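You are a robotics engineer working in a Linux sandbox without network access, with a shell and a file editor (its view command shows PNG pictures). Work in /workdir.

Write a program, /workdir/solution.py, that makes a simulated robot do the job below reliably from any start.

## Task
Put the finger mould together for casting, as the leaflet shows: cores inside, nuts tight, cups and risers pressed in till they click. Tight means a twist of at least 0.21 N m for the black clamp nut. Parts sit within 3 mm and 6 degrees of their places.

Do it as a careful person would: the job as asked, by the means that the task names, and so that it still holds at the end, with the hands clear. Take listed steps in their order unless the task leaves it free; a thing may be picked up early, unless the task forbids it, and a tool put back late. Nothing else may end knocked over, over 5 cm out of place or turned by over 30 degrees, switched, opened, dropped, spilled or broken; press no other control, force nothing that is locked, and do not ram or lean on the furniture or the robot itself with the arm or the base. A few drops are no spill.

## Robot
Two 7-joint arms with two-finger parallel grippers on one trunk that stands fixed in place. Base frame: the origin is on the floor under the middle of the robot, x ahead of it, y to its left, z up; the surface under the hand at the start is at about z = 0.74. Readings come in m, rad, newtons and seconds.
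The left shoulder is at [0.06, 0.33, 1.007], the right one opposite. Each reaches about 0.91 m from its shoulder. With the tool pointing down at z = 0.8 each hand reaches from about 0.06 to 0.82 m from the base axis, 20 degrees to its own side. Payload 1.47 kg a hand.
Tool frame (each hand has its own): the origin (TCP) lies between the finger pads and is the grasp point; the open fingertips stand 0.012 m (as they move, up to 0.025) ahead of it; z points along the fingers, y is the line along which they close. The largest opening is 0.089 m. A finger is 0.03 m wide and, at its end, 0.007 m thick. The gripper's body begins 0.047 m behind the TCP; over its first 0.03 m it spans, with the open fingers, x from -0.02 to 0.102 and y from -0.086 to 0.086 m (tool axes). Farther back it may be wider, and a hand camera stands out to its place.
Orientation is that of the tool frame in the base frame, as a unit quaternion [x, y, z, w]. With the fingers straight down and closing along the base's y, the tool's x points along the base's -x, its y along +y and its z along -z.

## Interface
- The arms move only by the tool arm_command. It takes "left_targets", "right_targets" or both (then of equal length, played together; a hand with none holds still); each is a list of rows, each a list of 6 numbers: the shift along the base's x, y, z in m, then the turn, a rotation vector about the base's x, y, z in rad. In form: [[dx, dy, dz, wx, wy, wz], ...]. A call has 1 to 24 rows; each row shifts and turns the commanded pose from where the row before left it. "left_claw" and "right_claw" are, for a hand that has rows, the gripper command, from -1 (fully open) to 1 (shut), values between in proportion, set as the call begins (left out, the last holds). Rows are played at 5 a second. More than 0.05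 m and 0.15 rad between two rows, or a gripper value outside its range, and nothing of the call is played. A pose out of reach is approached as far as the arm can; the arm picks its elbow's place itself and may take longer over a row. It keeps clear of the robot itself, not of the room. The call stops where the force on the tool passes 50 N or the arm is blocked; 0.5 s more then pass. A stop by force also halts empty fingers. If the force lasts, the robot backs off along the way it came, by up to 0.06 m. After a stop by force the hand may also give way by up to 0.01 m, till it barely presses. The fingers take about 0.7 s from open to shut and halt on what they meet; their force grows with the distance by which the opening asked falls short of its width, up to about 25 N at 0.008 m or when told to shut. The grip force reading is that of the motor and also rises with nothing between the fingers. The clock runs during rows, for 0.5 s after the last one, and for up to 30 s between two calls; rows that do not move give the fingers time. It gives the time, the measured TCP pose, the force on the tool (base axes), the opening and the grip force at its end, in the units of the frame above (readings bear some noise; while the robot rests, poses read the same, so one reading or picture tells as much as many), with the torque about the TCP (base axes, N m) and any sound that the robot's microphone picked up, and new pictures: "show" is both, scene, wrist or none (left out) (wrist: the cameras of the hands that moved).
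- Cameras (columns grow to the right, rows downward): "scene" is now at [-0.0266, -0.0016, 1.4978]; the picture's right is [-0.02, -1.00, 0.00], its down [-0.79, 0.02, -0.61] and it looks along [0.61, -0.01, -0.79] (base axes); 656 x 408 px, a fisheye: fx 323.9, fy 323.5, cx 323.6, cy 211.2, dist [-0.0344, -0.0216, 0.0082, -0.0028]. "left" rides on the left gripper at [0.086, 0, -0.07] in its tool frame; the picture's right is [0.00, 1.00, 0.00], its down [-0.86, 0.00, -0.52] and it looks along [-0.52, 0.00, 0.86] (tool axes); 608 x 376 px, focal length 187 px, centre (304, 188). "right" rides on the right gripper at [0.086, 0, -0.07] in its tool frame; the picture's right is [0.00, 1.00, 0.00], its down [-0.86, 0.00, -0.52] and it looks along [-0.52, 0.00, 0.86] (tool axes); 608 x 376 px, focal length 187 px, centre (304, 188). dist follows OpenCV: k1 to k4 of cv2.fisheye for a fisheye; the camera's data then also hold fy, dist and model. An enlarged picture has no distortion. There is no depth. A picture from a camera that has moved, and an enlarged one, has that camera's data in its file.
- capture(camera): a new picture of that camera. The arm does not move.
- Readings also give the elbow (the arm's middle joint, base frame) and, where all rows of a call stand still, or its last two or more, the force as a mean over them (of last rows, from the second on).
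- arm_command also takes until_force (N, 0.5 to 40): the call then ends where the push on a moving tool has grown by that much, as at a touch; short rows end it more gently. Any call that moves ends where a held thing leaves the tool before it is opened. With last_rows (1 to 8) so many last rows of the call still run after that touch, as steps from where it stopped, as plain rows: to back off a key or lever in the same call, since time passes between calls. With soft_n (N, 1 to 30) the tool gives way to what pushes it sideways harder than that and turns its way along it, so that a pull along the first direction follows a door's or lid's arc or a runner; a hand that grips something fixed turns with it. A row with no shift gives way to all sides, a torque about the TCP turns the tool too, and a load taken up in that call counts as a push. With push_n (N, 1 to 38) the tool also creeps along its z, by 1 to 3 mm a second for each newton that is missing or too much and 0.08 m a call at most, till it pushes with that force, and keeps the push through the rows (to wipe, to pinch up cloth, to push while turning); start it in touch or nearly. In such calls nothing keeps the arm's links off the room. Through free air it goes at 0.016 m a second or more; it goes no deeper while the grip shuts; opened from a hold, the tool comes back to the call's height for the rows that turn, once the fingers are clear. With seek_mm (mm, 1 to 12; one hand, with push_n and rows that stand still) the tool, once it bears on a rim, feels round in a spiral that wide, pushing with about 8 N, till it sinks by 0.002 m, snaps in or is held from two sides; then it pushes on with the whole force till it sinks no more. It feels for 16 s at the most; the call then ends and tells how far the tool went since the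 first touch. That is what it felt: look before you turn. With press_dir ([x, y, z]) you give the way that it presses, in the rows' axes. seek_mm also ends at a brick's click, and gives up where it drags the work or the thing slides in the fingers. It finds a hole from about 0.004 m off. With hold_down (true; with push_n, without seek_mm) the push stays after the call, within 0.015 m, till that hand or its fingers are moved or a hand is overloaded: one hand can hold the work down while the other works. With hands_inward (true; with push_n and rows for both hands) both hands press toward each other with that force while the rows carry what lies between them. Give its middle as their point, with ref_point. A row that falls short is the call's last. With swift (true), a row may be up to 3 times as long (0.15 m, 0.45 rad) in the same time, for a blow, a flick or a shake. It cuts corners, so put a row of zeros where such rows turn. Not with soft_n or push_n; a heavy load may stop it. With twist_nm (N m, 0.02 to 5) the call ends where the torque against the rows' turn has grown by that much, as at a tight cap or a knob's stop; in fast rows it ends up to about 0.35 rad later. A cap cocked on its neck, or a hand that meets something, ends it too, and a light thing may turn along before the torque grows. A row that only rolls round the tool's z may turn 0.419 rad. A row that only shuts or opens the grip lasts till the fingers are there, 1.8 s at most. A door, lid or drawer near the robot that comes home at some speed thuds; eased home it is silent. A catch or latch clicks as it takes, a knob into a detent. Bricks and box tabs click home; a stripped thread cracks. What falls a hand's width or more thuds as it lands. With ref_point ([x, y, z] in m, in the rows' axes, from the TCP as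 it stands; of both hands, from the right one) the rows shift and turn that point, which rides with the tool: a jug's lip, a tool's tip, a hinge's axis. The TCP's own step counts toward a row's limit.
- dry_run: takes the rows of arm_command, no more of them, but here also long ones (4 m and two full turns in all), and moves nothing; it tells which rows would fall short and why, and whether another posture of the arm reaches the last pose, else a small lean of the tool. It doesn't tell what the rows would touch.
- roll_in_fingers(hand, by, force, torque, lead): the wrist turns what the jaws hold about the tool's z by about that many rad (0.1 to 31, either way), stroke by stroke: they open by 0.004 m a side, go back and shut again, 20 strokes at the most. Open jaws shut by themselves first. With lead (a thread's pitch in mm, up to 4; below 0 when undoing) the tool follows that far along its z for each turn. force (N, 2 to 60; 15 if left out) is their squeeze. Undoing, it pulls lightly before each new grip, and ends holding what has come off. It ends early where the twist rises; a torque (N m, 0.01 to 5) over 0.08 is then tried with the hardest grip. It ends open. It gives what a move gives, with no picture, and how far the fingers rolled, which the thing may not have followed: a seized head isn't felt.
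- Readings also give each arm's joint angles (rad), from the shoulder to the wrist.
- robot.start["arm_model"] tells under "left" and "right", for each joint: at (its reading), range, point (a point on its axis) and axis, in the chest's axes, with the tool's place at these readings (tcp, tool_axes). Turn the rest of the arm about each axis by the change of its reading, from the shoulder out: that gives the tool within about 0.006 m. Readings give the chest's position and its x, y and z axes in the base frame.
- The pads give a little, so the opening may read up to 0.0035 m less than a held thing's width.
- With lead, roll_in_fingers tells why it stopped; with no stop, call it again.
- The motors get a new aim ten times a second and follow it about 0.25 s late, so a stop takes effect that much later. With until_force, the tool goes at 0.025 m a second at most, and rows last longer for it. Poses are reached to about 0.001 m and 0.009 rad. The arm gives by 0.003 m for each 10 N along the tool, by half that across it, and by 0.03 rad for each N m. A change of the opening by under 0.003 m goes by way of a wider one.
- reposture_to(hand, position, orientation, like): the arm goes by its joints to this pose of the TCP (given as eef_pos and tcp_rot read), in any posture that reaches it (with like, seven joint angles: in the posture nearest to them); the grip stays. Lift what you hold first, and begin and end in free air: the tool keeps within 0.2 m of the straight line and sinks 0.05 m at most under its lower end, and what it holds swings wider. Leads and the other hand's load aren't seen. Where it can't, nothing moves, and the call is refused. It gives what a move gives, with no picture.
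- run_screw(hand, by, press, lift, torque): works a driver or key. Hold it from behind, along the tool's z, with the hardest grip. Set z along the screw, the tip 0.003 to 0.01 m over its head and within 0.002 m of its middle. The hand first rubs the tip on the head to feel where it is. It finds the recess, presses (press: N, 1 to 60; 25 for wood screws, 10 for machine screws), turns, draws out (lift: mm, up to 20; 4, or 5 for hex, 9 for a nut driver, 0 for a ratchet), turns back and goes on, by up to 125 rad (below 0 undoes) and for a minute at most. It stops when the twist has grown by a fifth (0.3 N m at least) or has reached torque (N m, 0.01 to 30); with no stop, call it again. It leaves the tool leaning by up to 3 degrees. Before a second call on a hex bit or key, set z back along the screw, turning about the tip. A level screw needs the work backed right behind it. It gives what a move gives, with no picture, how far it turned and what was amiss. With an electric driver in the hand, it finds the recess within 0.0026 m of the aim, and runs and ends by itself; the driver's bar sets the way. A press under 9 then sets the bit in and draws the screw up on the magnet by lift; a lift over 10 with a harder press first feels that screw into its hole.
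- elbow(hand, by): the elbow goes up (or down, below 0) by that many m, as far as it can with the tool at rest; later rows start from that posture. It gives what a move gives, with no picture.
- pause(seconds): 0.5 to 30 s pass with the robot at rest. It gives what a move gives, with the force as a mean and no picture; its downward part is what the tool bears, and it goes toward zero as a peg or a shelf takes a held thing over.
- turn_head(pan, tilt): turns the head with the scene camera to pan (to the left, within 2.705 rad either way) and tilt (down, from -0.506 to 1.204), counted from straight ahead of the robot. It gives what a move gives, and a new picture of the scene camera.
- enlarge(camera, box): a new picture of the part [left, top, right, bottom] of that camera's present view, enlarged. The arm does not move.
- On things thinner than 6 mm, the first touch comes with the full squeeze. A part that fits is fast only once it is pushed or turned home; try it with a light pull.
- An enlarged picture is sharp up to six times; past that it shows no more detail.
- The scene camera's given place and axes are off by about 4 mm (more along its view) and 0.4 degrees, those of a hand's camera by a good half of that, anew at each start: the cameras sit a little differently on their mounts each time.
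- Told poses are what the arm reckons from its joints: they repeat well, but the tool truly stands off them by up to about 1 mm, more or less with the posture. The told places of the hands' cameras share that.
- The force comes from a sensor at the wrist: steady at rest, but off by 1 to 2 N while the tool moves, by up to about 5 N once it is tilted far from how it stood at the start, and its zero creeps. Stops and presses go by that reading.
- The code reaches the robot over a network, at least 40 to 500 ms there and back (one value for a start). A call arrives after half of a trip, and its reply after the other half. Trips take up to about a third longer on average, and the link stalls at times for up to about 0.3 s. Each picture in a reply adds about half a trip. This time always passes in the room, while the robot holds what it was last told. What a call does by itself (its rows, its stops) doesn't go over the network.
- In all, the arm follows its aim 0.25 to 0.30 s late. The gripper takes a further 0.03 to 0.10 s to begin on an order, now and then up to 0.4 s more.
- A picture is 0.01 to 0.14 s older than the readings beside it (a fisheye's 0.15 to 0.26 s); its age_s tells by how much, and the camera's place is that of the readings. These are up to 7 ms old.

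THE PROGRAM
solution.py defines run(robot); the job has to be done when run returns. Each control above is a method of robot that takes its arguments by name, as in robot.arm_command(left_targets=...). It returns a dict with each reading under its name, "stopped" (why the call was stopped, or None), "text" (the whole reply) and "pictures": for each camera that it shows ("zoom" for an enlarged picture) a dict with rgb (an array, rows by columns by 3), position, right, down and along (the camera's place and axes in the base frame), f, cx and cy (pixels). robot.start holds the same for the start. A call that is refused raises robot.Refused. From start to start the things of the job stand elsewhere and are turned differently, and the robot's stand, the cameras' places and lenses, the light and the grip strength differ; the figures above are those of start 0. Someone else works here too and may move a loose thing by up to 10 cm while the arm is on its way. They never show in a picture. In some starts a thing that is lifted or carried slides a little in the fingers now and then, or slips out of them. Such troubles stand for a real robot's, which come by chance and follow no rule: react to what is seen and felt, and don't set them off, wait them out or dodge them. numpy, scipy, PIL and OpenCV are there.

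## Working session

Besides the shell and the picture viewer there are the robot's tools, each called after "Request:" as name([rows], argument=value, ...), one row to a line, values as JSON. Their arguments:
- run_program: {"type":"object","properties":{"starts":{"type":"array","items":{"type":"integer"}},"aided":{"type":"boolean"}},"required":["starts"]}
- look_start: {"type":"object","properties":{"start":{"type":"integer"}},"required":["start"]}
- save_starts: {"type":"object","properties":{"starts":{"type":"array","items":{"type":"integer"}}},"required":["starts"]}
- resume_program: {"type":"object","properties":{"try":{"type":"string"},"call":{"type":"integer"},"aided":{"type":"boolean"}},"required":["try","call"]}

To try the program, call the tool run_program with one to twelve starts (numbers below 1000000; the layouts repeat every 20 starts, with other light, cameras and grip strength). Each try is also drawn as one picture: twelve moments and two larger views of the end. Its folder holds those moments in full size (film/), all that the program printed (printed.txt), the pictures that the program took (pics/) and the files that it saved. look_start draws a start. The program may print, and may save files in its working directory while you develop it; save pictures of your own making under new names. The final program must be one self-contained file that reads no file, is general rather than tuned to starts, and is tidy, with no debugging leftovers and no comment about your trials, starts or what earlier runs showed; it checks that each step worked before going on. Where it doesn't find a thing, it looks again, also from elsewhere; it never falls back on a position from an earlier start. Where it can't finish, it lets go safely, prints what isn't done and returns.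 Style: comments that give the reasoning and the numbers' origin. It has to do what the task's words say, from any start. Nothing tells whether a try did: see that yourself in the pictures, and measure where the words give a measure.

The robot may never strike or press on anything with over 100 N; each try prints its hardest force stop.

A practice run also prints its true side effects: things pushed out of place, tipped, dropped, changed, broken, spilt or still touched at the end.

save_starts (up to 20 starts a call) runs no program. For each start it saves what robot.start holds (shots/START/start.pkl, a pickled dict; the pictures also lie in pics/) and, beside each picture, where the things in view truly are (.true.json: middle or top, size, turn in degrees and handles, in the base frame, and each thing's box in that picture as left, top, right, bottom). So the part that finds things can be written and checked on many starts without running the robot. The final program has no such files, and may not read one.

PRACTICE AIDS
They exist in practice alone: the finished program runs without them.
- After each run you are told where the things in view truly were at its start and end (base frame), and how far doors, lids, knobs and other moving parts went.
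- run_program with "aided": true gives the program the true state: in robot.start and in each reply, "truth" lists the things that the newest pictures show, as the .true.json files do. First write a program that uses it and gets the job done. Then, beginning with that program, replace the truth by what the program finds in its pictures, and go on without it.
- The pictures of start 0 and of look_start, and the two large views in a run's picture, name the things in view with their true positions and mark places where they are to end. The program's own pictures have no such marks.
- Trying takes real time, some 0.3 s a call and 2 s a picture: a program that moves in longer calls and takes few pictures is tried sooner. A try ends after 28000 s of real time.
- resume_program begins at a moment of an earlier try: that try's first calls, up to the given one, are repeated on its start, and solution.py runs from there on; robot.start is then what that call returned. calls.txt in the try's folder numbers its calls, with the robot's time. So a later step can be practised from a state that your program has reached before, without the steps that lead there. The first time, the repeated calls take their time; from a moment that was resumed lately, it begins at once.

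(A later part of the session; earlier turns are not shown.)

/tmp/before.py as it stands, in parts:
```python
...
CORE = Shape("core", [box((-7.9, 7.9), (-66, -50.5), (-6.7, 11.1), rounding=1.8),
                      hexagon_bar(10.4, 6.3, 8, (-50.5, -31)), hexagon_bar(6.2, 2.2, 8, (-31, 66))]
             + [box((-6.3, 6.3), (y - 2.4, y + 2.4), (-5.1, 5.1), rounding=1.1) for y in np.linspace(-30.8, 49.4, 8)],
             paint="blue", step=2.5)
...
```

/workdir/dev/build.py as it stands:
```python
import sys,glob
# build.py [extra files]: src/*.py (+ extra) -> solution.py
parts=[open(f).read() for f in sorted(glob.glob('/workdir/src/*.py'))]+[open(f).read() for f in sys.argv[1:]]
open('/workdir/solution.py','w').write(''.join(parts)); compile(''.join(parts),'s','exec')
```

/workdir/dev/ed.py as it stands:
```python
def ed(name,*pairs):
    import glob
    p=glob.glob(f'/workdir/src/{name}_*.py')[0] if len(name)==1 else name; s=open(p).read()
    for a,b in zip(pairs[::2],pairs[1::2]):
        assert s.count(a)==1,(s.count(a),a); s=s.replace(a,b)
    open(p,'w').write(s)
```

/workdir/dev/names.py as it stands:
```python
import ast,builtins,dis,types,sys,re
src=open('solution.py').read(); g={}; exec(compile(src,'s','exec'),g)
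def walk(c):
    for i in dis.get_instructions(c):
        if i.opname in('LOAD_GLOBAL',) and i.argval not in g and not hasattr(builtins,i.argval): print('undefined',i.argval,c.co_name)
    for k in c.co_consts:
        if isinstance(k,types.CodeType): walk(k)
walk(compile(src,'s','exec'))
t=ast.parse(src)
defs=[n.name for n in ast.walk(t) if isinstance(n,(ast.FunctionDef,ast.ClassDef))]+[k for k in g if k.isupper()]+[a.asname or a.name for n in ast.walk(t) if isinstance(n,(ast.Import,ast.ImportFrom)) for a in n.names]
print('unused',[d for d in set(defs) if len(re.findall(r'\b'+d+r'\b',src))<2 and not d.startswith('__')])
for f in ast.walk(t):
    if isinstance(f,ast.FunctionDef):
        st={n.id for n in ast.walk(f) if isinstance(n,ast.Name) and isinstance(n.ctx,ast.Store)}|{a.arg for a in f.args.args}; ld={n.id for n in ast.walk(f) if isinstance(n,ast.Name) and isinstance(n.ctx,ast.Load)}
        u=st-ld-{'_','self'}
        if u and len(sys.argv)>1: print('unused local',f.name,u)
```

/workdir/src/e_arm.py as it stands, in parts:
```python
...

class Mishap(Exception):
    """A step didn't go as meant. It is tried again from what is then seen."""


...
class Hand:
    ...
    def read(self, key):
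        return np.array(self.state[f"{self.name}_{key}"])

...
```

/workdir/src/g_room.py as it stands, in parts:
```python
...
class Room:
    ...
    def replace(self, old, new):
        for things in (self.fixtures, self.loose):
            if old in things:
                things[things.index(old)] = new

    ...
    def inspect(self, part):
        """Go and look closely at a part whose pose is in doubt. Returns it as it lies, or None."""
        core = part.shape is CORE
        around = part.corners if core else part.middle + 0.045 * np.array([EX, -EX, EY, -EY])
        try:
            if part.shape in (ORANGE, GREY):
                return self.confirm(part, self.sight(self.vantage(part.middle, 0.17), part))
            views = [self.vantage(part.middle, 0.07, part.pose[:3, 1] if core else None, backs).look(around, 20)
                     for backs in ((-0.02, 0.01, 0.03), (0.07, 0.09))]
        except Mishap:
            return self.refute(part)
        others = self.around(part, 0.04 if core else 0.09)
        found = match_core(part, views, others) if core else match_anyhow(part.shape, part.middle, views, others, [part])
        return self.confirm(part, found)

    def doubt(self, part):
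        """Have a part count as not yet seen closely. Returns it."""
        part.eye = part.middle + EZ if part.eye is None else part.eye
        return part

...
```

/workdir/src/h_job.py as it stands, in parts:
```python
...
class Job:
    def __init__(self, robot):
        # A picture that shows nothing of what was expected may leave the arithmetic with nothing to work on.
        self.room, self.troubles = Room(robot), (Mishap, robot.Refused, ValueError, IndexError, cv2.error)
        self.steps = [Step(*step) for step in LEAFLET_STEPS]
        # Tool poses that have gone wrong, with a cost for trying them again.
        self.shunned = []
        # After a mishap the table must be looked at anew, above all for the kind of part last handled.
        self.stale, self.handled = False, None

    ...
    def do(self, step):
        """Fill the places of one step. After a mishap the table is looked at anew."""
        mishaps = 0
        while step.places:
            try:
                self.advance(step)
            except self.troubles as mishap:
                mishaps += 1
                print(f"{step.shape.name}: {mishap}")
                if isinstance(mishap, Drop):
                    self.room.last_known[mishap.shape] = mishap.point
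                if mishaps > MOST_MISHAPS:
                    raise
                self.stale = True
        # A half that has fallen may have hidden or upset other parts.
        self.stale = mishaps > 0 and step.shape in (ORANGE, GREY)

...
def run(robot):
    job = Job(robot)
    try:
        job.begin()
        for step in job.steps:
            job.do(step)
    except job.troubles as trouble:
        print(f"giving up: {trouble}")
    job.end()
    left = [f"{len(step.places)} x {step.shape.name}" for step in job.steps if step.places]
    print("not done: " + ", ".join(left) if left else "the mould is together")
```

View /workdir/runs/032_start66/film.png

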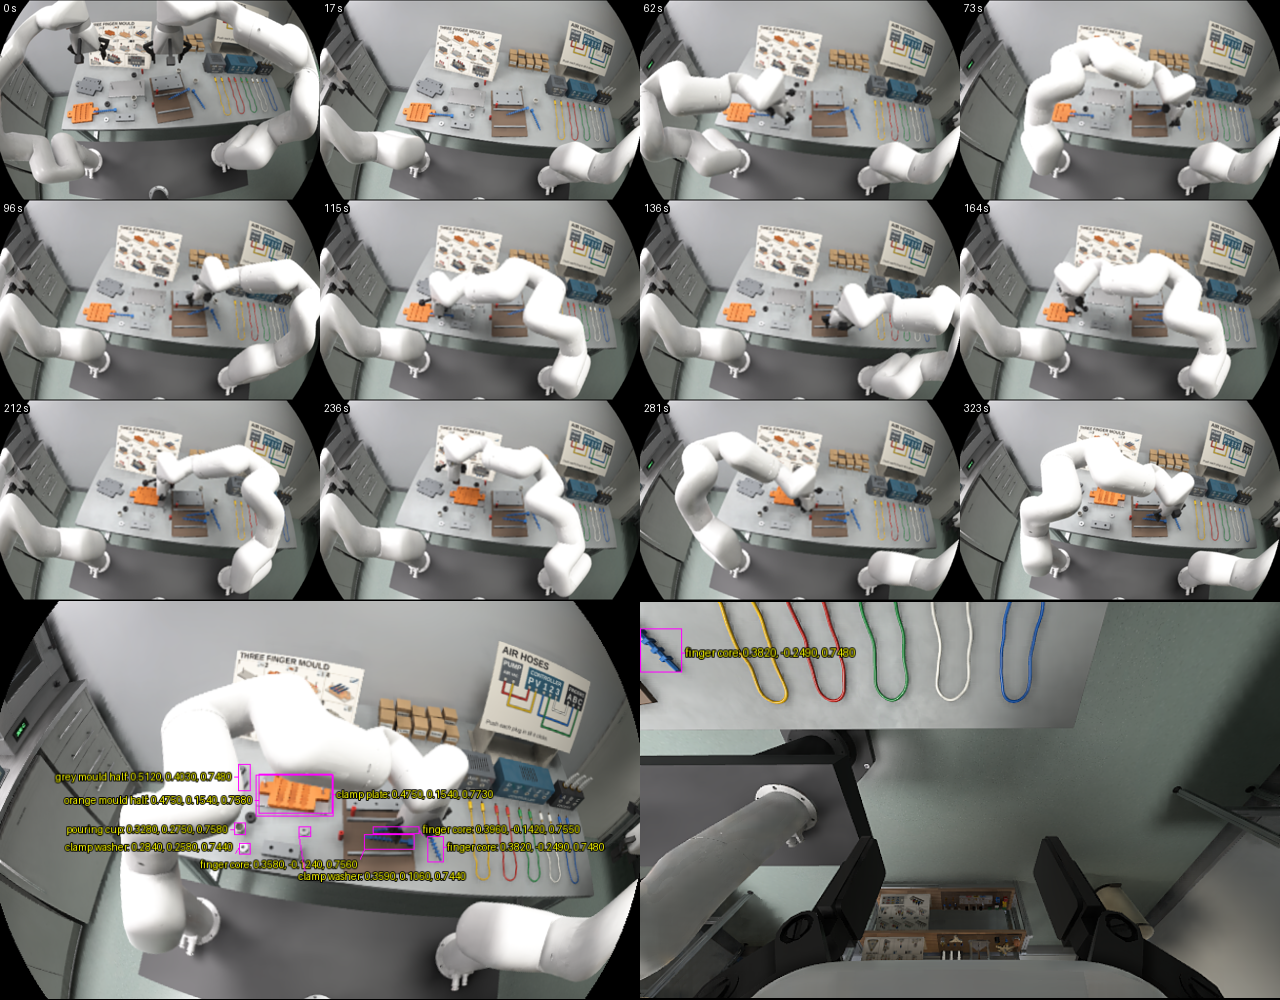

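```bash
cd /workdir; ls runs/032_start66/pics/*.png | tail -25; cat runs/032_start66/calls.txt | cut -c1-150 | sed -n '60,100p;215,260p'; cat dev/before.py; ls dev
```

```text
runs/032_start66/pics/055_zoom.png
runs/032_start66/pics/060_zoom.png
runs/032_start66/pics/063_zoom.png
runs/032_start66/pics/068_zoom.png
runs/032_start66/pics/082_zoom.png
runs/032_start66/pics/090_zoom.png
runs/032_start66/pics/094_zoom.png
runs/032_start66/pics/098_zoom.png
runs/032_start66/pics/110_zoom.png
runs/032_start66/pics/117_zoom.png
runs/032_start66/pics/121_zoom.png
runs/032_start66/pics/132_zoom.png
runs/032_start66/pics/134_zoom.png
runs/032_start66/pics/141_zoom.png
runs/032_start66/pics/157_zoom.png
runs/032_start66/pics/167_zoom.png
runs/032_start66/pics/168_zoom.png
runs/032_start66/pics/173_zoom.png
runs/032_start66/pics/181_zoom.png
runs/032_start66/pics/191_zoom.png
runs/032_start66/pics/192_zoom.png
runs/032_start66/pics/197_zoom.png
runs/032_start66/pics/203_zoom.png
runs/032_start66/pics/209_zoom.png
runs/032_start66/pics/212_zoom.png
60 108.9 s dry_run
61 111.2 s arm_command
62 112.5 s arm_command
63 114.3 s arm_command
64 115.4 s arm_command
65 117.5 s arm_command
66 117.8 s dry_run
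67 121.8 s arm_command
68 122.0 s enlarge
69 123.5 s arm_command
70 126.3 s arm_command
71 127.3 s arm_command
72 129.4 s arm_command
73 129.6 s dry_run
74 134.0 s arm_command
75 134.1 s enlarge
76 134.3 s dry_run
77 136.4 s arm_command
78 136.5 s enlarge
79 139.5 s dry_run
80 139.6 s dry_run
81 142.7 s arm_command
82 142.8 s enlarge
83 143.4 s dry_run
84 143.6 s dry_run
85 145.2 s arm_command
86 146.5 s arm_command
87 148.3 s arm_command
88 149.4 s arm_command
89 151.4 s arm_command
90 152.0 s dry_run
91 155.2 s arm_command
92 155.4 s enlarge
93 156.9 s arm_command
94 159.8 s arm_command
95 161.5 s arm_command
96 163.5 s arm_command
97 167.0 s arm_command
98 167.1 s enlarge
99 167.4 s dry_run
100 167.5 s dry_run
import sys,glob,cv2,numpy as np
# pictures before each survey of a clean run
rows=[]
for r in sys.argv[1:]:
    calls=[l.split() for l in open(r+'/calls.txt') if l[0].isdigit()]
    pc=[c for c in calls if c[3] in ('enlarge','turn_head')]
    ps=sorted(f for f in glob.glob(r+'/pics/*.png') if '/000_' not in f)
    print(r,len(pc),len(ps))
    for k,c in enumerate(pc):
        if c[3]=='turn_head' and k>8:
            n=int(c[0]); print(' survey at',c[0],c[1],[ (x[0],x[1],x[3][:3]) for x in calls[n-10:n-1]])
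            row=[]
            for j in range(k-3,k):
                a=cv2.resize(cv2.imread(ps[j]),(304,188)); cv2.putText(a,f"{r[-2:]} c{pc[j][0]} {ps[j].split('/')[-1][:3]}",(4,16),0,.5,(0,255,255),1); row.append(a)
            rows.append(np.hstack(row))
rows+=[np.zeros_like(rows[0])]*(len(rows)%2)
cv2.imwrite('pics/a.png',np.vstack([np.hstack(rows[k:k+2]) for k in range(0,len(rows),2)]))
arm0.py
base0.py
before.py
build.py
cal0.pkl
cand0.pkl
cand1.pkl
cand10.pkl
cand11.pkl
cand12.pkl
cand13.pkl
cand14.pkl
cand15.pkl
cand16.pkl
cand17.pkl
cand18.pkl
cand19.pkl
cand2.pkl
cand3.pkl
cand4.pkl
cand5.pkl
cand6.pkl
cand7.pkl
cand8.pkl
cand9.pkl
crop.py
dbg.py
dims.py
dl.py
ds.py
ed.py
ends.py
found0.pkl
found1.pkl
found10.pkl
found11.pkl
found12.pkl
found13.pkl
found14.pkl
found15.pkl
found16.pkl
found17.pkl
found18.pkl
found19.pkl
found2.pkl
found3.pkl
found4.pkl
found5.pkl
found6.pkl
found7.pkl
found8.pkl
found9.pkl
lg.sh
lib.py
meas.py
mosaic.py
names.py
plan_all.sh
pr.sh
resume.py
rows.pkl
sheet.py
sol_031.py
stress.py
t_any.py
t_any2.py
t_any3.py
t_bar.py
t_cal.py
t_cal2.py
t_cand.py
t_cand2.py
t_cand3.py
t_chk.py
t_clr.py
t_core.py
t_core2.py
t_core3.py
t_dim.py
t_dim2.py
t_dim3.py
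t_err.py
t_err2.py
t_find.py
t_flip.py
t_hand.py
t_hull.py
t_jaw.py
t_leaf.py
t_left.py
t_miss.py
t_mos.py
t_plan.py
t_roll.py
x1.py
x10.py
x2.py
x3.py
x4.py
x5.py
x6.py
x7.py
x8.py
x9.py
xh.py
```

```bash
cd /workdir; cat > dev/grid.py <<'E'
import sys,cv2,numpy as np,glob
r=sys.argv[1]; ims=[]
for n in sys.argv[2:]:
    f=glob.glob(f'{r}/pics/{int(n):03d}_*.png')[0]
    a=cv2.resize(cv2.imread(f),(500,310)); cv2.putText(a,n,(4,16),0,.6,(0,255,255),2); ims.append(a)
ims+=[np.zeros_like(ims[0])]*(-len(ims)%3)
cv2.imwrite('pics/a.png',np.vstack([np.hstack(ims[k:k+3]) for k in range(0,len(ims),3)]))
E
python3 dev/grid.py runs/032_start66 34 38 41 45 49 55 60 63 68 203 209 212; tail -22 runs/032_start66/calls.txt
```

```text
162 283.2 s arm_command
163 286.5 s arm_command
164 286.6 s enlarge
165 286.9 s enlarge
166 287.8 s arm_command
167 291.7 s arm_command
168 292.8 s arm_command
169 294.8 s arm_command
170 294.9 s enlarge
171 300.0 s dry_run
172 300.1 s dry_run
173 306.2 s arm_command
174 309.0 s arm_command
175 309.1 s enlarge
176 310.7 s elbow
177 310.8 s dry_run
178 316.3 s arm_command
179 320.1 s arm_command
180 320.2 s enlarge
181 320.5 s dry_run
182 322.5 s arm_command
183 322.6 s enlarge
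```

View /workdir/pics/a.png

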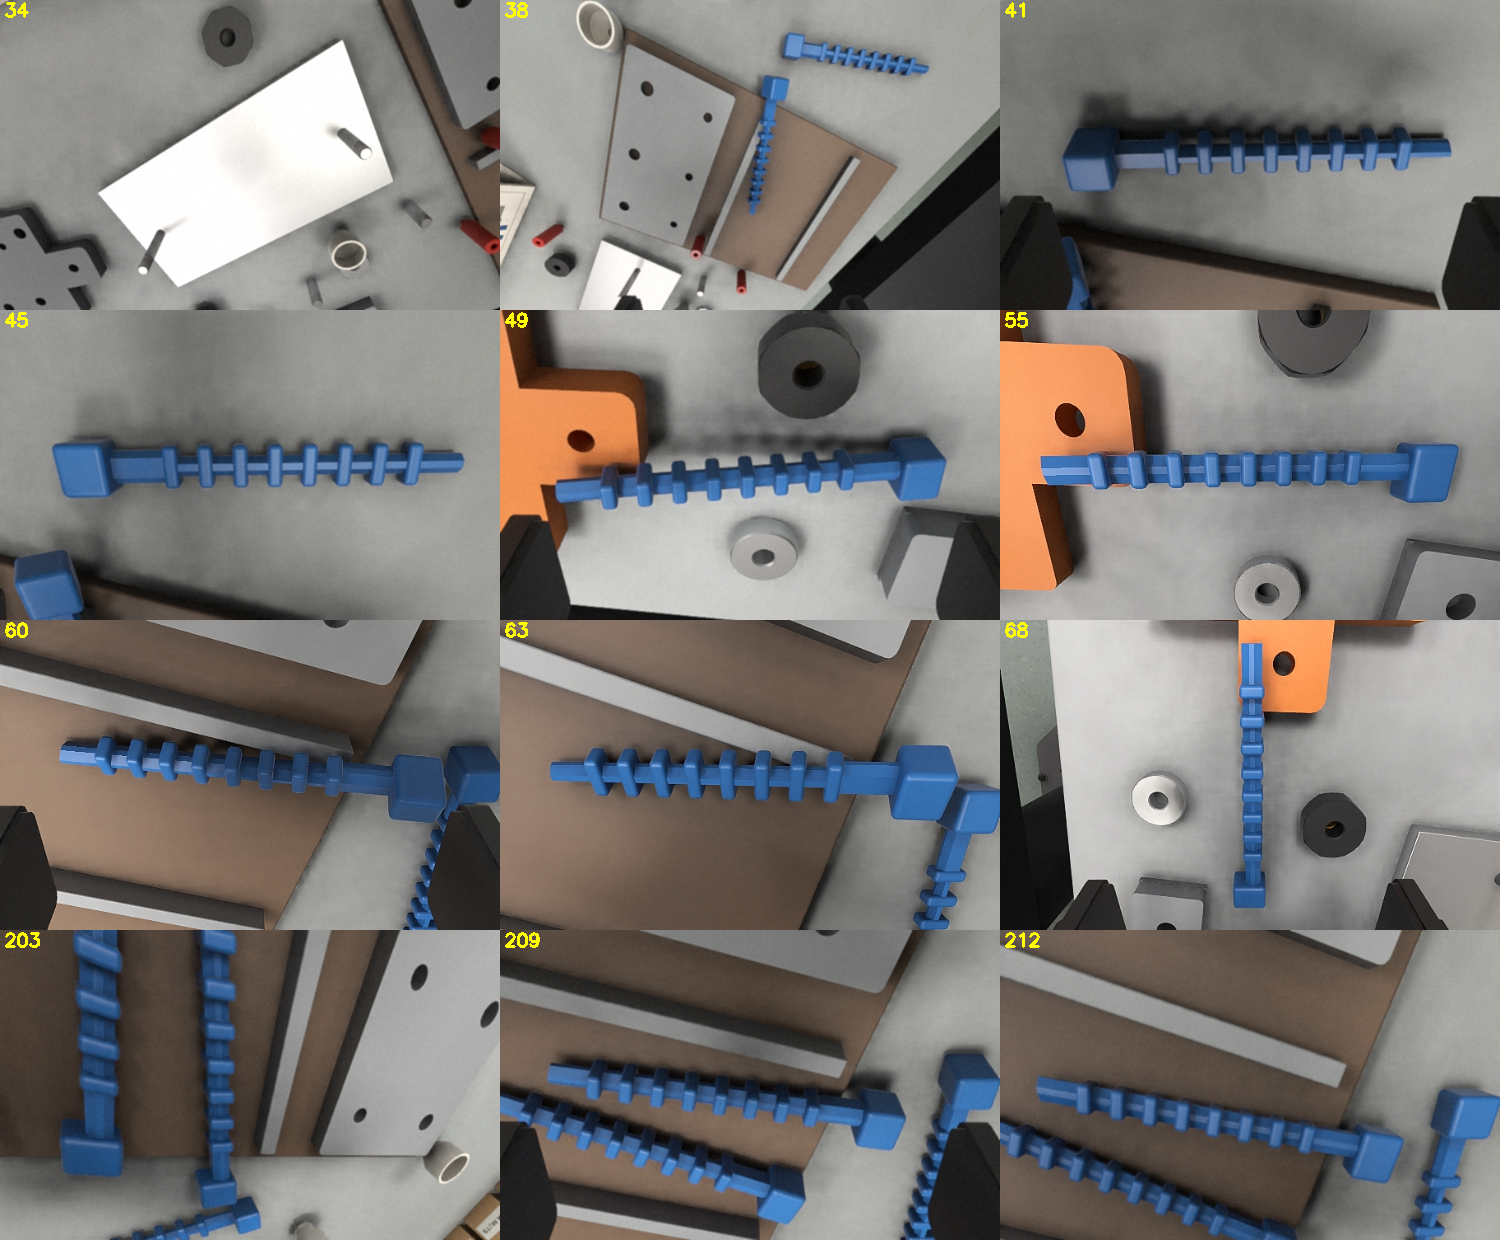

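```bash
cd /workdir; sed -n 1,410p src/g_room.py
```

```text
# ---------------------------------------------------------------------------
# What is known of the table, and how it is kept up to date.
# ---------------------------------------------------------------------------

COUNTS = {ORANGE: 1, GREY: 1, DOWEL: 2, CORE: 3, WASHER: 2, NUT: 2, CUP: 3, RISER: 3}
# The stretch of table that the arms can reach.
NEAR_RIGHT, FAR_LEFT = np.array([0.17, -0.52]), np.array([0.84, 0.68])
# The share of its edges that must show in a close view for a thing to count as seen. A small part that lies
# otherwise than it seems to can reach 0.7, so one look at it is trusted only beyond that.
SEEN, SURE = 0.55, 0.74


def fisheye_pixel(picture, point):
    q = np.array([picture[axis] for axis in ("right", "down", "along")]) @ (point - picture["position"])
    angle = np.arctan2(np.hypot(q[0], q[1]), q[2])
    bent = angle * (1 + np.dot(picture["dist"], angle ** np.array([2, 4, 6, 8])))
    return [picture["cx"], picture["cy"]] + picture["f"] * bent * unit(q[:2])


def match(thing, view, others):
    """Fit a thing in a close view, from starts around where it is expected; the nearest good fit counts."""
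    shape, starts = thing.shape, [thing.pose]
    step, rings = (6 * MM, 2) if shape.radius > 0.05 and shape is not CORE else (3 * MM, 1)
    if thing.eye is not None and rings == 1:
        # From afar it can't be told on which level a part stands that is close to an edge.
        levels = np.unique(np.round(Terrain(others).under(thing.skin, 3) - thing.skin[:, 2].min(), 3))
        starts += [slid(thing.pose, thing.middle, thing.eye, rise) for rise in levels if 2 * MM < abs(rise) < 0.025][:3]
        if shape is not CORE and thing.pose[2, 2] < 0.9:
            starts.insert(0, flat(*thing.middle[:2], bottom(shape, thing.pose)))
    fits = []
    for x, y in sorted(product(range(-rings, rings + 1), repeat=2), key=np.linalg.norm):
        fits += [settle(Thing(shape, shifted(T, step * np.array([x, y, 0]))), [view], others, step) for T in starts]
        if best(fits).score > 0.8:
            break
    found = settle(best(fits), [view], others, 1.5 * MM)
    if shape is NUT:
        found = best([settle(Thing(NUT, found.pose @ flat(0, 0, 0, yaw)), [view], others, 1.5 * MM)
                      for yaw in (0, 0.26, -0.26)])
    return found


def share_in_sight(thing, view, others):
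    """How much of a thing's outline is in the picture and not hidden."""
    whole = thing.shape.outline(carry(inverse(thing.pose), view.eye))[0]
    return len(view.edges(thing.shape, thing.pose, others)[0]) / max(len(whole), 1)


def exposed(thing, view, others):
    """The thing with its score lowered if little of it shows: a few edges can be matched anywhere."""
    return Thing(thing.shape, thing.pose, thing.score * min(1, 2.5 * share_in_sight(thing, view, others)))


def buried(thing, others):
    """Whether a third of a thing lies within one that is surely there, as when a stud passes for a dowel.
    Things with holes or cavities to take a part don't count."""
    body = carry(thing.pose, thing.shape.body)
    return any(np.mean(other.shape.distance(carry(inverse(other.pose), body)) < 0) > 1 / 3
               for other in others if other.eye is None and other.shape not in (ORANGE, GREY, RACK, BLOCK, LEAFLET))


def borrowed(thing, view, others):
    """The share of a thing's outline that runs within 1 mm of another thing's, and so proves nothing."""
    own = view.project(view.edges(thing.shape, thing.pose, others)[0])
    taken, width = np.zeros(view.size[::-1], np.uint8), 2 * MM * view.f / np.linalg.norm(view.eye - thing.middle)
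    for other in others:
        points, tangents, _ = view.edges(other.shape, other.pose)
        dashes = view.project(points[:, None] + tangents[:, None] * other.shape.step * np.array([[-0.5], [0.5]]))
        cv2.polylines(taken, dashes.round().astype(np.int32), False, 1, 1 + int(width))
    return lookup(taken, own[None]).mean() if len(own) else 0.0


def match_half(half, view, others):
    """Fit a half that may have fallen onto other things: at any slant up to 0.3 rad, and up to 60 mm higher along
    the line on which it was seen. From afar, even which way round it lies is in doubt."""
    shape, eye = half.shape, view.eye if half.eye is None else half.eye
    slants = [pose(R=turn(axis * angle)) for axis, angle in product((EX, EY), (0.08, -0.08, 0.18, -0.18, 0.3, -0.3))]

    def fitted(T, reach):
        found = exposed(fit_freely(shape, T, [view], others, reach), view, others)
        return found if gap(found.pose, T)[0] < 0.025 and gap(found.pose, T)[1] < 0.25 else Thing(shape, T, 0)

    fits = [exposed(match(half, view, others), view, others)]
    for rise in np.arange(0, 61, 10) * MM:
        if best(fits).score < 0.85:
            starts = [slid(T, half.middle, eye, TABLE + rise - bottom(shape, T)) for T in [half.pose, *(half.pose @ slants)]]
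            fits.append(fitted(best([fitted(T, 8 * MM) for T in starts]).pose, 2 * MM))
    found = best(fits) if best(fits).score > fits[0].score + 0.08 else fits[0]
    if half.eye is None:
        return found
    return best([found, fitted(found.pose @ flat(0, 0, 0, np.pi), 2 * MM)])


def roll_merit(core, joint, view, others):
    """How well a core's roll suits a view, fitted to it alone and as fitted to all views together.
    The ribs look much alike any way up, but the head sits 2 mm off the axis."""
    alone = fit_freely(CORE, core.pose, [view], others)
    return 2 * alone.score + sum(fit(CORE_HEAD, whole.pose, [view], 0.3 * MM, 0.01, 1.5 * MM, others=[whole, *others]).score
                                 for whole in (alone, joint))


def match_core(core, views, others):
    """Fit a core that was seen from afar. The first view is slanted and shows whether the head sits high or low;
    the second is from above and shows whether it sits to one side."""
    view = views[0]
    ends = carry(core.pose, np.outer([-0.5, 0.5], EY) * CORE_LENGTH)
    poses = np.array(core_poses(*ends, core.eye, 7 * MM) + [core.pose])
    within = cv2.distanceTransform(paints(view.rgb)["blue"], cv2.DIST_L2, 3)
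    within = np.minimum(within, 3 * MM * view.f / np.linalg.norm(view.eye - core.middle))
    merit = lookup(within, view.project(carry_each(poses, np.outer(np.linspace(-0.064, 0.064, 33), EY)))).mean(1)
    fits = []
    for _ in range(4):
        T = poses[merit.argmax()]
        merit[np.abs(poses[:, :3, 3] - T[:3, 3]).max(1) < 3.5 * MM] = -1
        fits += [fit_freely(CORE, R, [view]) for R in rolled(T)]
    # One that fits badly with any face down may lean on something by an edge.
    fits = [fit_freely(CORE, R, [view], others, 2 * MM) for R in rolled(best(fits).pose, 4 if best(fits).score > 0.8 else 12)]
    joints = [best([fit_freely(CORE, slid(found.pose, found.middle, view.eye, rise), views, others, 2 * MM)
                    for rise in (0, 4 * MM, -4 * MM)]) for found in fits]
    found, joint = max(zip(fits, joints), key=lambda pair: sum(roll_merit(*pair, view, others) for view in views))
    # Views by two different hands may disagree too much to be fitted together.
    return joint if joint.score > found.score - 0.12 else found


def match_anyhow(shape, point, views, others, guesses=()):
    """Find a small part that lies within 40 mm of a point, at any slant and height. It is looked for in the second
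    view, which is from above; the first, slanted one tells its height. Returns the best fit, however bad."""
    slanted, above = views
    centre = above.on_plane(above.project(point[None]), TABLE)[0, :2]
    half = 0.06 * (above.eye[2] - TABLE) / (above.eye[2] - point[2])
    search, colours = Search(mosaic([above], centre - half, centre + half)), paints(above.rgb)
    painted = colours[shape.paint] | colours["black"] * (shape.paint == "grey")
    for other in others:
        search.claim(other, False)
    likeliest = sorted(search.candidates(shape, Terrain(others).under, 2, all_ways), key=lambda guess: -guess.score)

    def weighed(thing):
        # A fit counts for less if it is of another colour or partly out of the picture, and for nothing on a known part.
        body = above.project(carry(thing.pose, shape.body))
        share = min(1, lookup(painted, body[None]).mean() / 0.3) * above.holds(body).mean()
        known = buried(thing, others) or any(np.linalg.norm(other.middle - thing.middle) < 8 * MM for other in others)
        return exposed(Thing(shape, thing.pose, thing.score * share * (not known)), above, others)

    def shown(T, view):
        return fit(shape, T, [view], 0.5 * MM, 0.01, 1.5 * MM, others=others).score

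    def borne_out(T):
        # The worse of the views counts: chance matches edges in one, but hardly in both. A view that hides
        # the part says nothing against it. Nothing lies under the table's top.
        scores = [shown(T, view) for view in views]
        hidden, lying = share_in_sight(Thing(shape, T), slanted, others) < 0.4, int(abs(T[2, 2]) < 0.7)
        score = 0.7 * scores[1] if hidden else 0.8 * min(scores) + 0.12 * max(scores)
        if shape is DOWEL and (lying or not hidden):
            # Bright steel shows faintly, and any two parallel edges look like it. But a dowel has ends:
            # slid by two thirds of its length it loses about half of its fit, and a rail hardly any.
            lead = scores[lying] - max(shown(T @ pose(by * EZ), views[lying]) for by in (0.024, -0.024))
            score *= np.clip(0.55 + 1.4 * lead, 0.5, 1.2) * min(1, 1.35 - borrowed(Thing(shape, T), views[lying], others))
        return weighed(Thing(shape, T, score * (bottom(shape, T) > TABLE - 4 * MM)))

    firsts = [weighed(fit_freely(shape, guess.pose, [above], others)) for guess in [*guesses, *likeliest[:12]]]
    fits = [Thing(shape, pose(point), 0)]
    for first in sorted(firsts, key=lambda thing: -thing.score)[:4]:
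        starts = [slid(first.pose, first.middle, above.eye, rise) for rise in np.arange(-18, 19, 6) * MM]
        joint = best([fit_freely(shape, T, views, others) for T in starts])
        fits += [borne_out(first.pose), borne_out(fit_freely(shape, joint.pose, views, others, 1.5 * MM).pose)]
    return grounded(best(fits), above.eye, others)


class Room:
    def __init__(self, robot):
        state = dict(robot.start)
        self.robot, self.hands = robot, {name: Hand(robot, name, state) for name in SHOULDERS}
        self.fixtures, self.loose, self.refuted, self.vacated = [], [], [], []
        # The mould: its pose, its parts with their poses in its frame, and the same as things in the room.
        self.mould, self.built, self.assembly = None, [(PLATE, np.eye(4))], []
        # The head camera's true pose is its told one, moved by this.
        self.stand = np.eye(4)
        # The pictures of the first survey, and the search in the latest.
        self.first, self.search = None, None
        # For each kind of part, where one was last handled.
        self.last_known = {}

    @property
    def things(self):
        return self.fixtures + self.assembly + self.loose

    def terrain(self, without=()):
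        return Terrain([thing for thing in self.things if thing not in without])

    def around(self, thing, within=0.04):
        """The things that may hide a part of this one."""
        return [other for other in self.things if other is not thing and other.shape is not LEAFLET
                and np.min(other.shape.distance(carry(inverse(other.pose), thing.corners))) < within]

    @property
    def top(self):
        """Which of the mould's parts is the uppermost of the three big ones."""
        return max(k for k, (shape, _) in enumerate(self.built) if shape in (PLATE, ORANGE, GREY))

    def set_mould(self, T):
        """Take the mould's pose from that of its top. The plate is alike both ways round, so it is
        counted such that the cores' heads point to the robot, or else to its left."""
        yaw = yaw_of(T)
        if self.top == 0 and np.cos(yaw - (-1.9 if self.mould is None else yaw_of(self.mould))) < 0:
            yaw += np.pi
        self.mould = flat(T[0, 3], T[1, 3], TABLE, yaw)
        self.assembly = [Thing(shape, self.mould @ place) for shape, place in self.built]

    def add(self, shape, place):
        self.built.append((shape, place))
        self.assembly.append(Thing(shape, self.mould @ place))

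    def replace(self, old, new):
        for things in (self.fixtures, self.loose):
            if old in things:
                things[things.index(old)] = new

    def outstanding(self, shape):
        """How many of these parts are neither in the mould nor in a hand."""
        held = [hand.load.shape for hand in self.hands.values() if hand.load]
        return COUNTS[shape] - ([built for built, _ in self.built] + held).count(shape)

    def use(self, name):
        """The named hand; the other one makes way."""
        for hand in self.hands.values():
            if hand.name != name:
                hand.park(self.terrain())
        self.hands[name].raise_elbow(0.06)
        return self.hands[name]

    def vantage(self, point, height, across=None, backs=(0.0, 0.04, 0.09)):
        """Bring a hand over a point, if it can with this direction running across its picture.
        The hand may stand back from the point; by 0.086 m, its camera is straight above it."""
        options, terrain, wanted = [], self.terrain(), 0 if across is None else np.arctan2(across[0], -across[1])
        for hand, yaw, back in product(self.hands.values(), wanted + np.arange(12) * np.pi / 6, backs):
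            T = hand.above(upright(point - back * heading(yaw), yaw), height, terrain)
            cost = Posture(hand.shoulder, T).strain + 20 * (back + T[2, 3]) + 4 * gap(hand.pose, T)[0]
            options.append((cost + 40 * (across is not None) * abs(np.sin(yaw - wanted)), hand.name, T))
        options = [(name, T) for cost, name, T in sorted(options, key=lambda option: option[0])[:8] if np.isfinite(cost)]
        if not options:
            raise Mishap("no hand can look there")
        name, T = next(((name, T) for name, T in options if self.use(name).reaches([T])), options[0])
        self.use(name).travel(T, terrain, OPEN)
        return self.hands[name]

    def survey(self):
        """Take stock of the whole table with the head camera, from eight enlarged pictures."""
        for hand in self.hands.values():
            hand.park(self.terrain())
        # The head is turned to the middle of the arms' reach. Each box (half its width, in pixels) takes in 0.3 m of table.
        head, pictures = self.robot.turn_head(pan=0.15, tilt=1.0)["pictures"]["scene"], []
        for (x, half), y in product(((0.33, 62), (0.62, 54)), (-0.3, -0.02, 0.26, 0.54)):
            u, v = fisheye_pixel(head, np.array([x, y, TABLE + 0.01]))
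            reply = self.robot.enlarge(camera="scene", box=[int(k) for k in (u - half, v - half, u + half, v + half)])
            pictures.append(reply["pictures"]["zoom"])
        self.first, self.search = self.first or pictures, self.search_table(pictures)
        self.take_stock(self.search)

    def search_table(self, pictures):
        return Search(mosaic([View(picture, self.stand) for picture in pictures], NEAR_RIGHT, FAR_LEFT))

    def take_stock(self, search):
        fixtures, loose = [], []
        top, place = self.built[self.top]
        for shape in (RACK, ORANGE, GREY, PLATE, BLOCK):
            if shape is top:
                found = search.large(shape, place[2, 3])
                if found and (self.mould is None or gap(found.pose, self.mould @ place)[0] > 4 * MM):
                    self.set_mould(found.pose)
            elif shape in (RACK, BLOCK):
                fixtures.append(search.large(shape))
            elif shape is not PLATE and self.outstanding(shape):
                loose.append(search.half(shape, self.refuted))
        if self.mould is None:
            any(self.comb(PLATE, (NEAR_RIGHT + FAR_LEFT) / 2))
        if self.mould is None:
            raise Mishap("the clamp plate isn't to be seen")
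        fixtures, loose = [thing for thing in fixtures if thing], [thing for thing in loose if thing]
        leaflet = search.leaflet(self.mould[0, 3] + 0.06)
        bases = fixtures + loose + self.assembly
        fixtures += search.clutter(fixtures[0]) if fixtures and fixtures[0].shape is RACK else []
        loose += self.parts(search, {shape: self.outstanding(shape) for shape in COUNTS}, bases, self.assembly)
        fixtures += [leaflet] if leaflet else []
        for thing in fixtures + loose:
            thing.eye = search.view.eye
        self.fixtures = self.merged(self.fixtures, fixtures, lambda shape: shape in (RACK, BLOCK, LEAFLET))
        self.loose = self.merged(self.loose, loose, self.outstanding)

    def parts(self, search, wanted, bases, known):
        """The cores and small parts in a search, other than the known ones."""
        for thing in known:
            if thing.shape not in (PLATE, ORANGE, GREY, RACK):
                search.claim(thing, True)
        bars, found = search.blue_bars(), []
        search.claim_lines()
        for kinds in ((NUT, RISER), (CUP, WASHER, DOWEL)):
            found += search.small({shape: wanted[shape] for shape in kinds if wanted.get(shape)}, bases, self.refuted)
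        return found + search.cores(bars, wanted.get(CORE, 0), bases + found)

    @staticmethod
    def merged(old, new, count):
        """The new things; but a close sighting stays if it still fits, and so does a thing that was overlooked."""
        def same(a, b):
            reach = 0.015 if a.shape is CORE else 0.004
            axis = 1 if a.shape.radius > 0.05 else 2
            aligned = a.pose[:3, axis] @ b.pose[:3, axis] > 0.98
            return a.shape is b.shape and np.linalg.norm(a.middle - b.middle) < reach and aligned

        things = [next((known for known in old if known.eye is None and same(known, thing)), thing) for thing in new]
        for known in old:
            alike = [thing for thing in things if thing.shape is known.shape]
            if len(alike) < count(known.shape) and all(np.linalg.norm(thing.middle - known.middle) > 0.02 for thing in alike):
                things.append(known)
        return things

    def align(self):
        """The head camera's given pose is off by mm. Close looks at the big things tell by how much."""
        afar, close = [], []
        big = [thing for thing in self.things if thing.shape in (PLATE, ORANGE, GREY, RACK, BLOCK)]
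        eye = next(thing.eye for thing in self.things if thing.eye is not None)
        for thing in sorted(big, key=lambda thing: -thing.middle[1]):
            try:
                hand = self.vantage(thing.middle, 0.06 + 0.8 * thing.shape.radius)
            except Mishap:
                continue
            found = match(thing, hand.look(thing.corners, 16), self.around(thing))
            if found.score > SEEN:
                afar.append(thing.pose[:3, 3])
                close.append(found.pose[:3, 3])
                self.set_mould(found.pose) if thing.shape is PLATE else self.replace(thing, found)

        def stand(x):
            return shifted(turned(np.eye(4), x[3:], eye), x[:3])

        def truly(points, T):
            start, rays = carry(T, eye), (points - eye) @ T[:3, :3].T
            return start + rays * (points[:, 2:] - start[2]) / rays[:, 2:]

        def misfit(x):
            # A close look is good to 1 mm; the task puts the camera's error at about 4 mm and 0.007 rad.
            off = truly(np.reshape(afar, (-1, 3)), stand(x)) - np.reshape(close, (-1, 3))
            return np.r_[off[:, :2].ravel() / MM, x[:3] / 0.005, x[3:] / 0.007]

        self.stand = stand(optimize.least_squares(misfit, np.zeros(6), loss="soft_l1", f_scale=2, x_scale=0.005).x)
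        for thing in [thing for thing in self.things if thing.eye is not None]:
            by = truly(thing.middle[None], self.stand)[0] - thing.middle
            self.replace(thing, Thing(thing.shape, shifted(thing.pose, by), thing.score, carry(self.stand, eye)))

    def search_near(self, hand, centre, half):
        """A search in what a hand's camera sees of a square of the table."""
        square = centre * [1, 1, 0] + [(x, y, z) for x, y, z in product((-half, half), (-half, half), (TABLE, TABLE + 0.03))]
        view = hand.look(square)
        view.blinds += [Thing(hand.load.shape, view.tool @ inverse(hand.load.G))] if hand.load else []
        return Search(mosaic([view], centre[:2] - 1.3 * half, centre[:2] + 1.3 * half, max(0.55 * MM, half / 200)))

    def find_near(self, hand, shape, centre, half):
        """Add what a hand's camera finds there of this kind of part. Returns whether there was any."""
        search = self.search_near(hand, centre, half)
        known = [thing for thing in self.things if np.linalg.norm(thing.middle - centre) < 2 * half + thing.shape.radius]
        if shape in (PLATE, ORANGE, GREY):
            for thing in known:
                search.claim(thing, thing.shape is shape)
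            found = [thing for thing in [search.large(shape) if shape is PLATE else search.half(shape, self.refuted)] if thing]
        else:
            bases = [thing for thing in known if thing.shape.radius > 0.05 and thing.shape is not LEAFLET]
            found = self.parts(search, {shape: 2}, bases, known)
        for thing in found:
            thing.eye = search.view.eye
            self.set_mould(thing.pose) if shape is PLATE else self.loose.append(thing)
        return bool(found)

    def comb(self, shape, around):
        """Look for a part with the hands' cameras, which see what is hidden from the head: first around this point
        (x, y), then ever farther from it. Yields after each look."""
        big = shape in (PLATE, ORANGE, GREY)
        columns, spacing, height, half = ((0.42,), 0.24, 0.27, 0.22) if big else ((0.29, 0.47, 0.65), 0.19, 0.16, 0.11)
        grid = sorted(product(columns, np.arange(0.54, -0.45, -spacing)), key=lambda centre: np.linalg.norm(centre - around))
        for x, y in [around, *grid]:
            centre = np.array([x, y, TABLE])
            try:
                yield self.find_near(self.vantage(centre, height), shape, centre, half)
            except Mishap:
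                continue

    def hunt(self, shape):
        """Make sure of all loose parts of one kind. A missing one is looked for where it was last known to be, then
        wherever something new shows near there in the last survey, then all over the table."""
        def complete():
            for part in [part for part in self.loose if part.shape is shape and part.eye is not None]:
                if sum(other.shape is shape and other.eye is None for other in self.loose) >= self.outstanding(shape):
                    self.loose.remove(part)
                else:
                    self.inspect(part)
            return sum(part.shape is shape for part in self.loose) >= self.outstanding(shape)

        def lies_near(point):
            self.loose.append(self.doubt(Thing(shape, pose(point - shape.middle))))
            return complete()

        if complete():
            return
        last = self.last_known.get(shape, self.mould[:3, 3])
        looks, points = (complete() for _ in self.comb(shape, last[:2])), []
        if shape.radius < 0.05:
            floor = self.terrain().under
            points = [last + (floor(last) + 5 * MM - last[2]) * EZ]
            points += self.search.leftovers(self.search_table(self.first), floor, last)
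        return any(map(lies_near, points[:1])) or next(looks, False) or any(map(lies_near, points[1:])) or any(looks)
```

```bash
cd /workdir; sed -n 455,560p src/g_room.py; grep -n "def core_poses" -A25 src/*.py
```

```text
    def sight_mould(self, hand, rough=False):
        """Find the mould from where the hand is. Returns whether it was near to where it was expected.
        A rough view, past a half in the hand, errs by up to 3 mm and only tells whether it has been moved."""
        top, place = self.assembly[self.top], self.built[self.top][1]
        view = hand.look(top.corners)
        view.blinds += [Thing(hand.load.shape, view.tool @ inverse(hand.load.G))] if hand.load else []
        found = match(top, view, self.assembly[self.top + 1:])
        if found.score > SEEN:
            if not rough or np.abs(found.corners - top.corners).max() > 4 * MM:
                self.set_mould(found.pose)
            return True
        hand.lift(0.1)
        found = self.search_near(hand, top.middle, 0.22).large(top.shape, place[2, 3])
        if not found:
            raise Mishap("the mould isn't where it was")
        self.set_mould(found.pose)
        return False

    def spots(self, without, shunning):
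        """Free, level places on the table or the rack's board, away from these points. The table's edges
        aren't known, so only the stretch between the big things counts."""
        feet = [carry(thing.pose, [(0, -0.2, 0), (0, 0.2, 0)]) if thing.shape is LEAFLET
                else thing.middle + 0.7 * (thing.corners - thing.middle)
                for thing in self.things + self.vacated if thing.shape in (PLATE, ORANGE, GREY, RACK, BLOCK, LEAFLET)]
        inside = np.zeros(Terrain.SIZE, np.uint8)
        cv2.fillConvexPoly(inside, cv2.convexHull((np.vstack(feet)[:, :2] / MM - Terrain.FIRST)[:, ::-1].astype(np.int32)), 1)
        heights = self.terrain(without).map(0)
        even = (cv2.morphologyEx(heights, cv2.MORPH_GRADIENT, disc(1)) < 0.3 * MM) & (heights < TABLE + 9.6 * MM)
        room = cv2.distanceTransform(inside * even, cv2.DIST_L2, 3)
        for point, radius in shunning:
            cv2.circle(room, (point[:2] / MM - Terrain.FIRST)[::-1].astype(int).tolist(), int(radius / MM), 0, -1)
        spots = []
        while room.max() > 24 and len(spots) < 30:
            i, j = np.unravel_index(room.argmax(), room.shape)
            spots.append(np.r_[(Terrain.FIRST + [i, j]) * MM, heights[i, j]])
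            cv2.circle(room, (int(j), int(i)), 60, 0, -1)
        return spots
src/d_find.py:112:def core_poses(head, tip, eye, slack):
src/d_find.py-113-    """Poses of a core whose ends are seen from the eye in line with these two points."""
src/d_find.py-114-    poses = []
src/d_find.py-115-    for head_height in TABLE + np.arange(0, 76, 3) * MM:
src/d_find.py-116-        for tip_height in TABLE + np.arange(0, 140, 3) * MM:
src/d_find.py-117-            a, b = (eye + (p - eye) * (z - eye[2]) / (p[2] - eye[2]) for p, z in ((head, head_height), (tip, tip_height)))
src/d_find.py-118-            if abs(np.linalg.norm(b - a) - CORE_LENGTH) < slack:
src/d_find.py-119-                y = unit(b - a)
src/d_find.py-120-                x = unit(np.cross(y, EZ + 1e-6 * EX))
src/d_find.py-121-                poses.append(pose((a + b) / 2, np.array([x, y, np.cross(x, y)]).T))
src/d_find.py-122-    return poses
src/d_find.py-123-
src/d_find.py-124-
src/d_find.py-125-def rolled(T, count=4):
src/d_find.py-126-    return [T @ pose(R=turn(EY * 2 * np.pi * k / count)) for k in range(count)]
src/d_find.py-127-
src/d_find.py-128-
src/d_find.py-129-class Search:
src/d_find.py-130-    """Slides outlines over a mosaic and counts how many of their points meet an edge of the right slant."""
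src/d_find.py-131-    SLANTS = 12
src/d_find.py-132-
src/d_find.py-133-    def __init__(self, view):
src/d_find.py-134-        self.view, self.paints = view, paints(view.rgb)
src/d_find.py-135-        du, dv = view.slopes
src/d_find.py-136-        uu, uv, vv = (np.einsum("ijk,ijk->ij", a, b) for a, b in ((du, du), (du, dv), (dv, dv)))
src/d_find.py-137-        self.edges = np.zeros((self.SLANTS, *uu.shape), np.uint8)
```

```bash
cd /workdir; cat > /tmp/e.py <<'E'
exec(open('dev/ed.py').read())
ed('g','''        core = part.shape is CORE
        around = part.corners''','''        core = self.doubt(part).shape is CORE
        around = part.corners''')
p='src/h_job.py'; s=open(p).read()
s=s.replace('''        # A picture that shows nothing of what was expected may leave the arithmetic with nothing to work on.
        self.room, self.troubles = Room(robot), (Mishap, robot.Refused, ValueError, IndexError, cv2.error)
''','''        self.room = Room(robot)
''')
s=s.replace('''        """Fill the places of one step. After a mishap the table is looked at anew."""''','''        """Fill the places of one step. After a mishap the table is looked at anew. A refused call counts as one,
        and so does an error in the arithmetic, as when a picture shows nothing of what was expected."""''')
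s=s.replace('self.troubles','Exception').replace('job.troubles','Exception')
open(p,'w').write(s)
E
python3 /tmp/e.py; grep -n "troubles\|Exception" src/*.py; cat runs/032_start68/printed.txt; awk '{print $4}' runs/032_start68/calls.txt | sort | uniq -c; ls runs/032_start68/pics/*.png | wc -l; ls runs/032_start68/pics/*.png | sed 's/.*\///;s/_.*//' | tr '\n' ' '
```

```text
src/e_arm.py:19:class Mishap(Exception):
src/h_job.py:67:            except Exception as mishap:
src/h_job.py:500:        except Exception as trouble:
src/h_job.py:505:            except Exception as trouble:
src/h_job.py:515:    except Exception as trouble:
moving the riser out of the way
orange half is in place
dowel is in place
dowel is in place
the core stopped 7.6 mm short of home
the core stopped 7.5 mm short of home
the core stopped 7.3 mm short of home
core is in place
core is in place
moving the nut out of the way
core is in place
grey half is in place
washer is in place
washer: the fingers didn't close on it
washer is in place
nut is in place
nut is in place
cup is in place
cup is in place
cup is in place
riser is in place
riser is in place
riser is in place
the mould is together
    342 arm_command
    118 dry_run
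     11 elbow
    118 enlarge
      6 roll_in_fingers
      2 turn_head
123
000 000 000 001 002 009 010 011 012 013 014 015 016 017 022 027 031 034 038 042 047 052 055 061 066 074 086 093 097 108 110 117 134 144 145 151 160 170 171 178 185 194 195 201 202 207 208 214 215 220 225 235 236 241 245 256 265 275 283 287 291 301 302 307 312 317 328 330 336 351 361 362 367 374 386 387 388 389 390 391 392 393 394 398 403 407 416 417 422 429 438 439 456 465 466 479 489 490 496 500 509 510 516 520 530 531 537 543 553 554 561 567 577 588 599 610 620 621 628 634 643 644 650 
```

```bash
cd /workdir; python3 dev/build.py; python3 dev/names.py 1; python3 dev/grid.py runs/032_start68 178 185 194 195 201 202 207 208 214 215 220 225
```

```text
unused []
unused local outline {'eye'}
```

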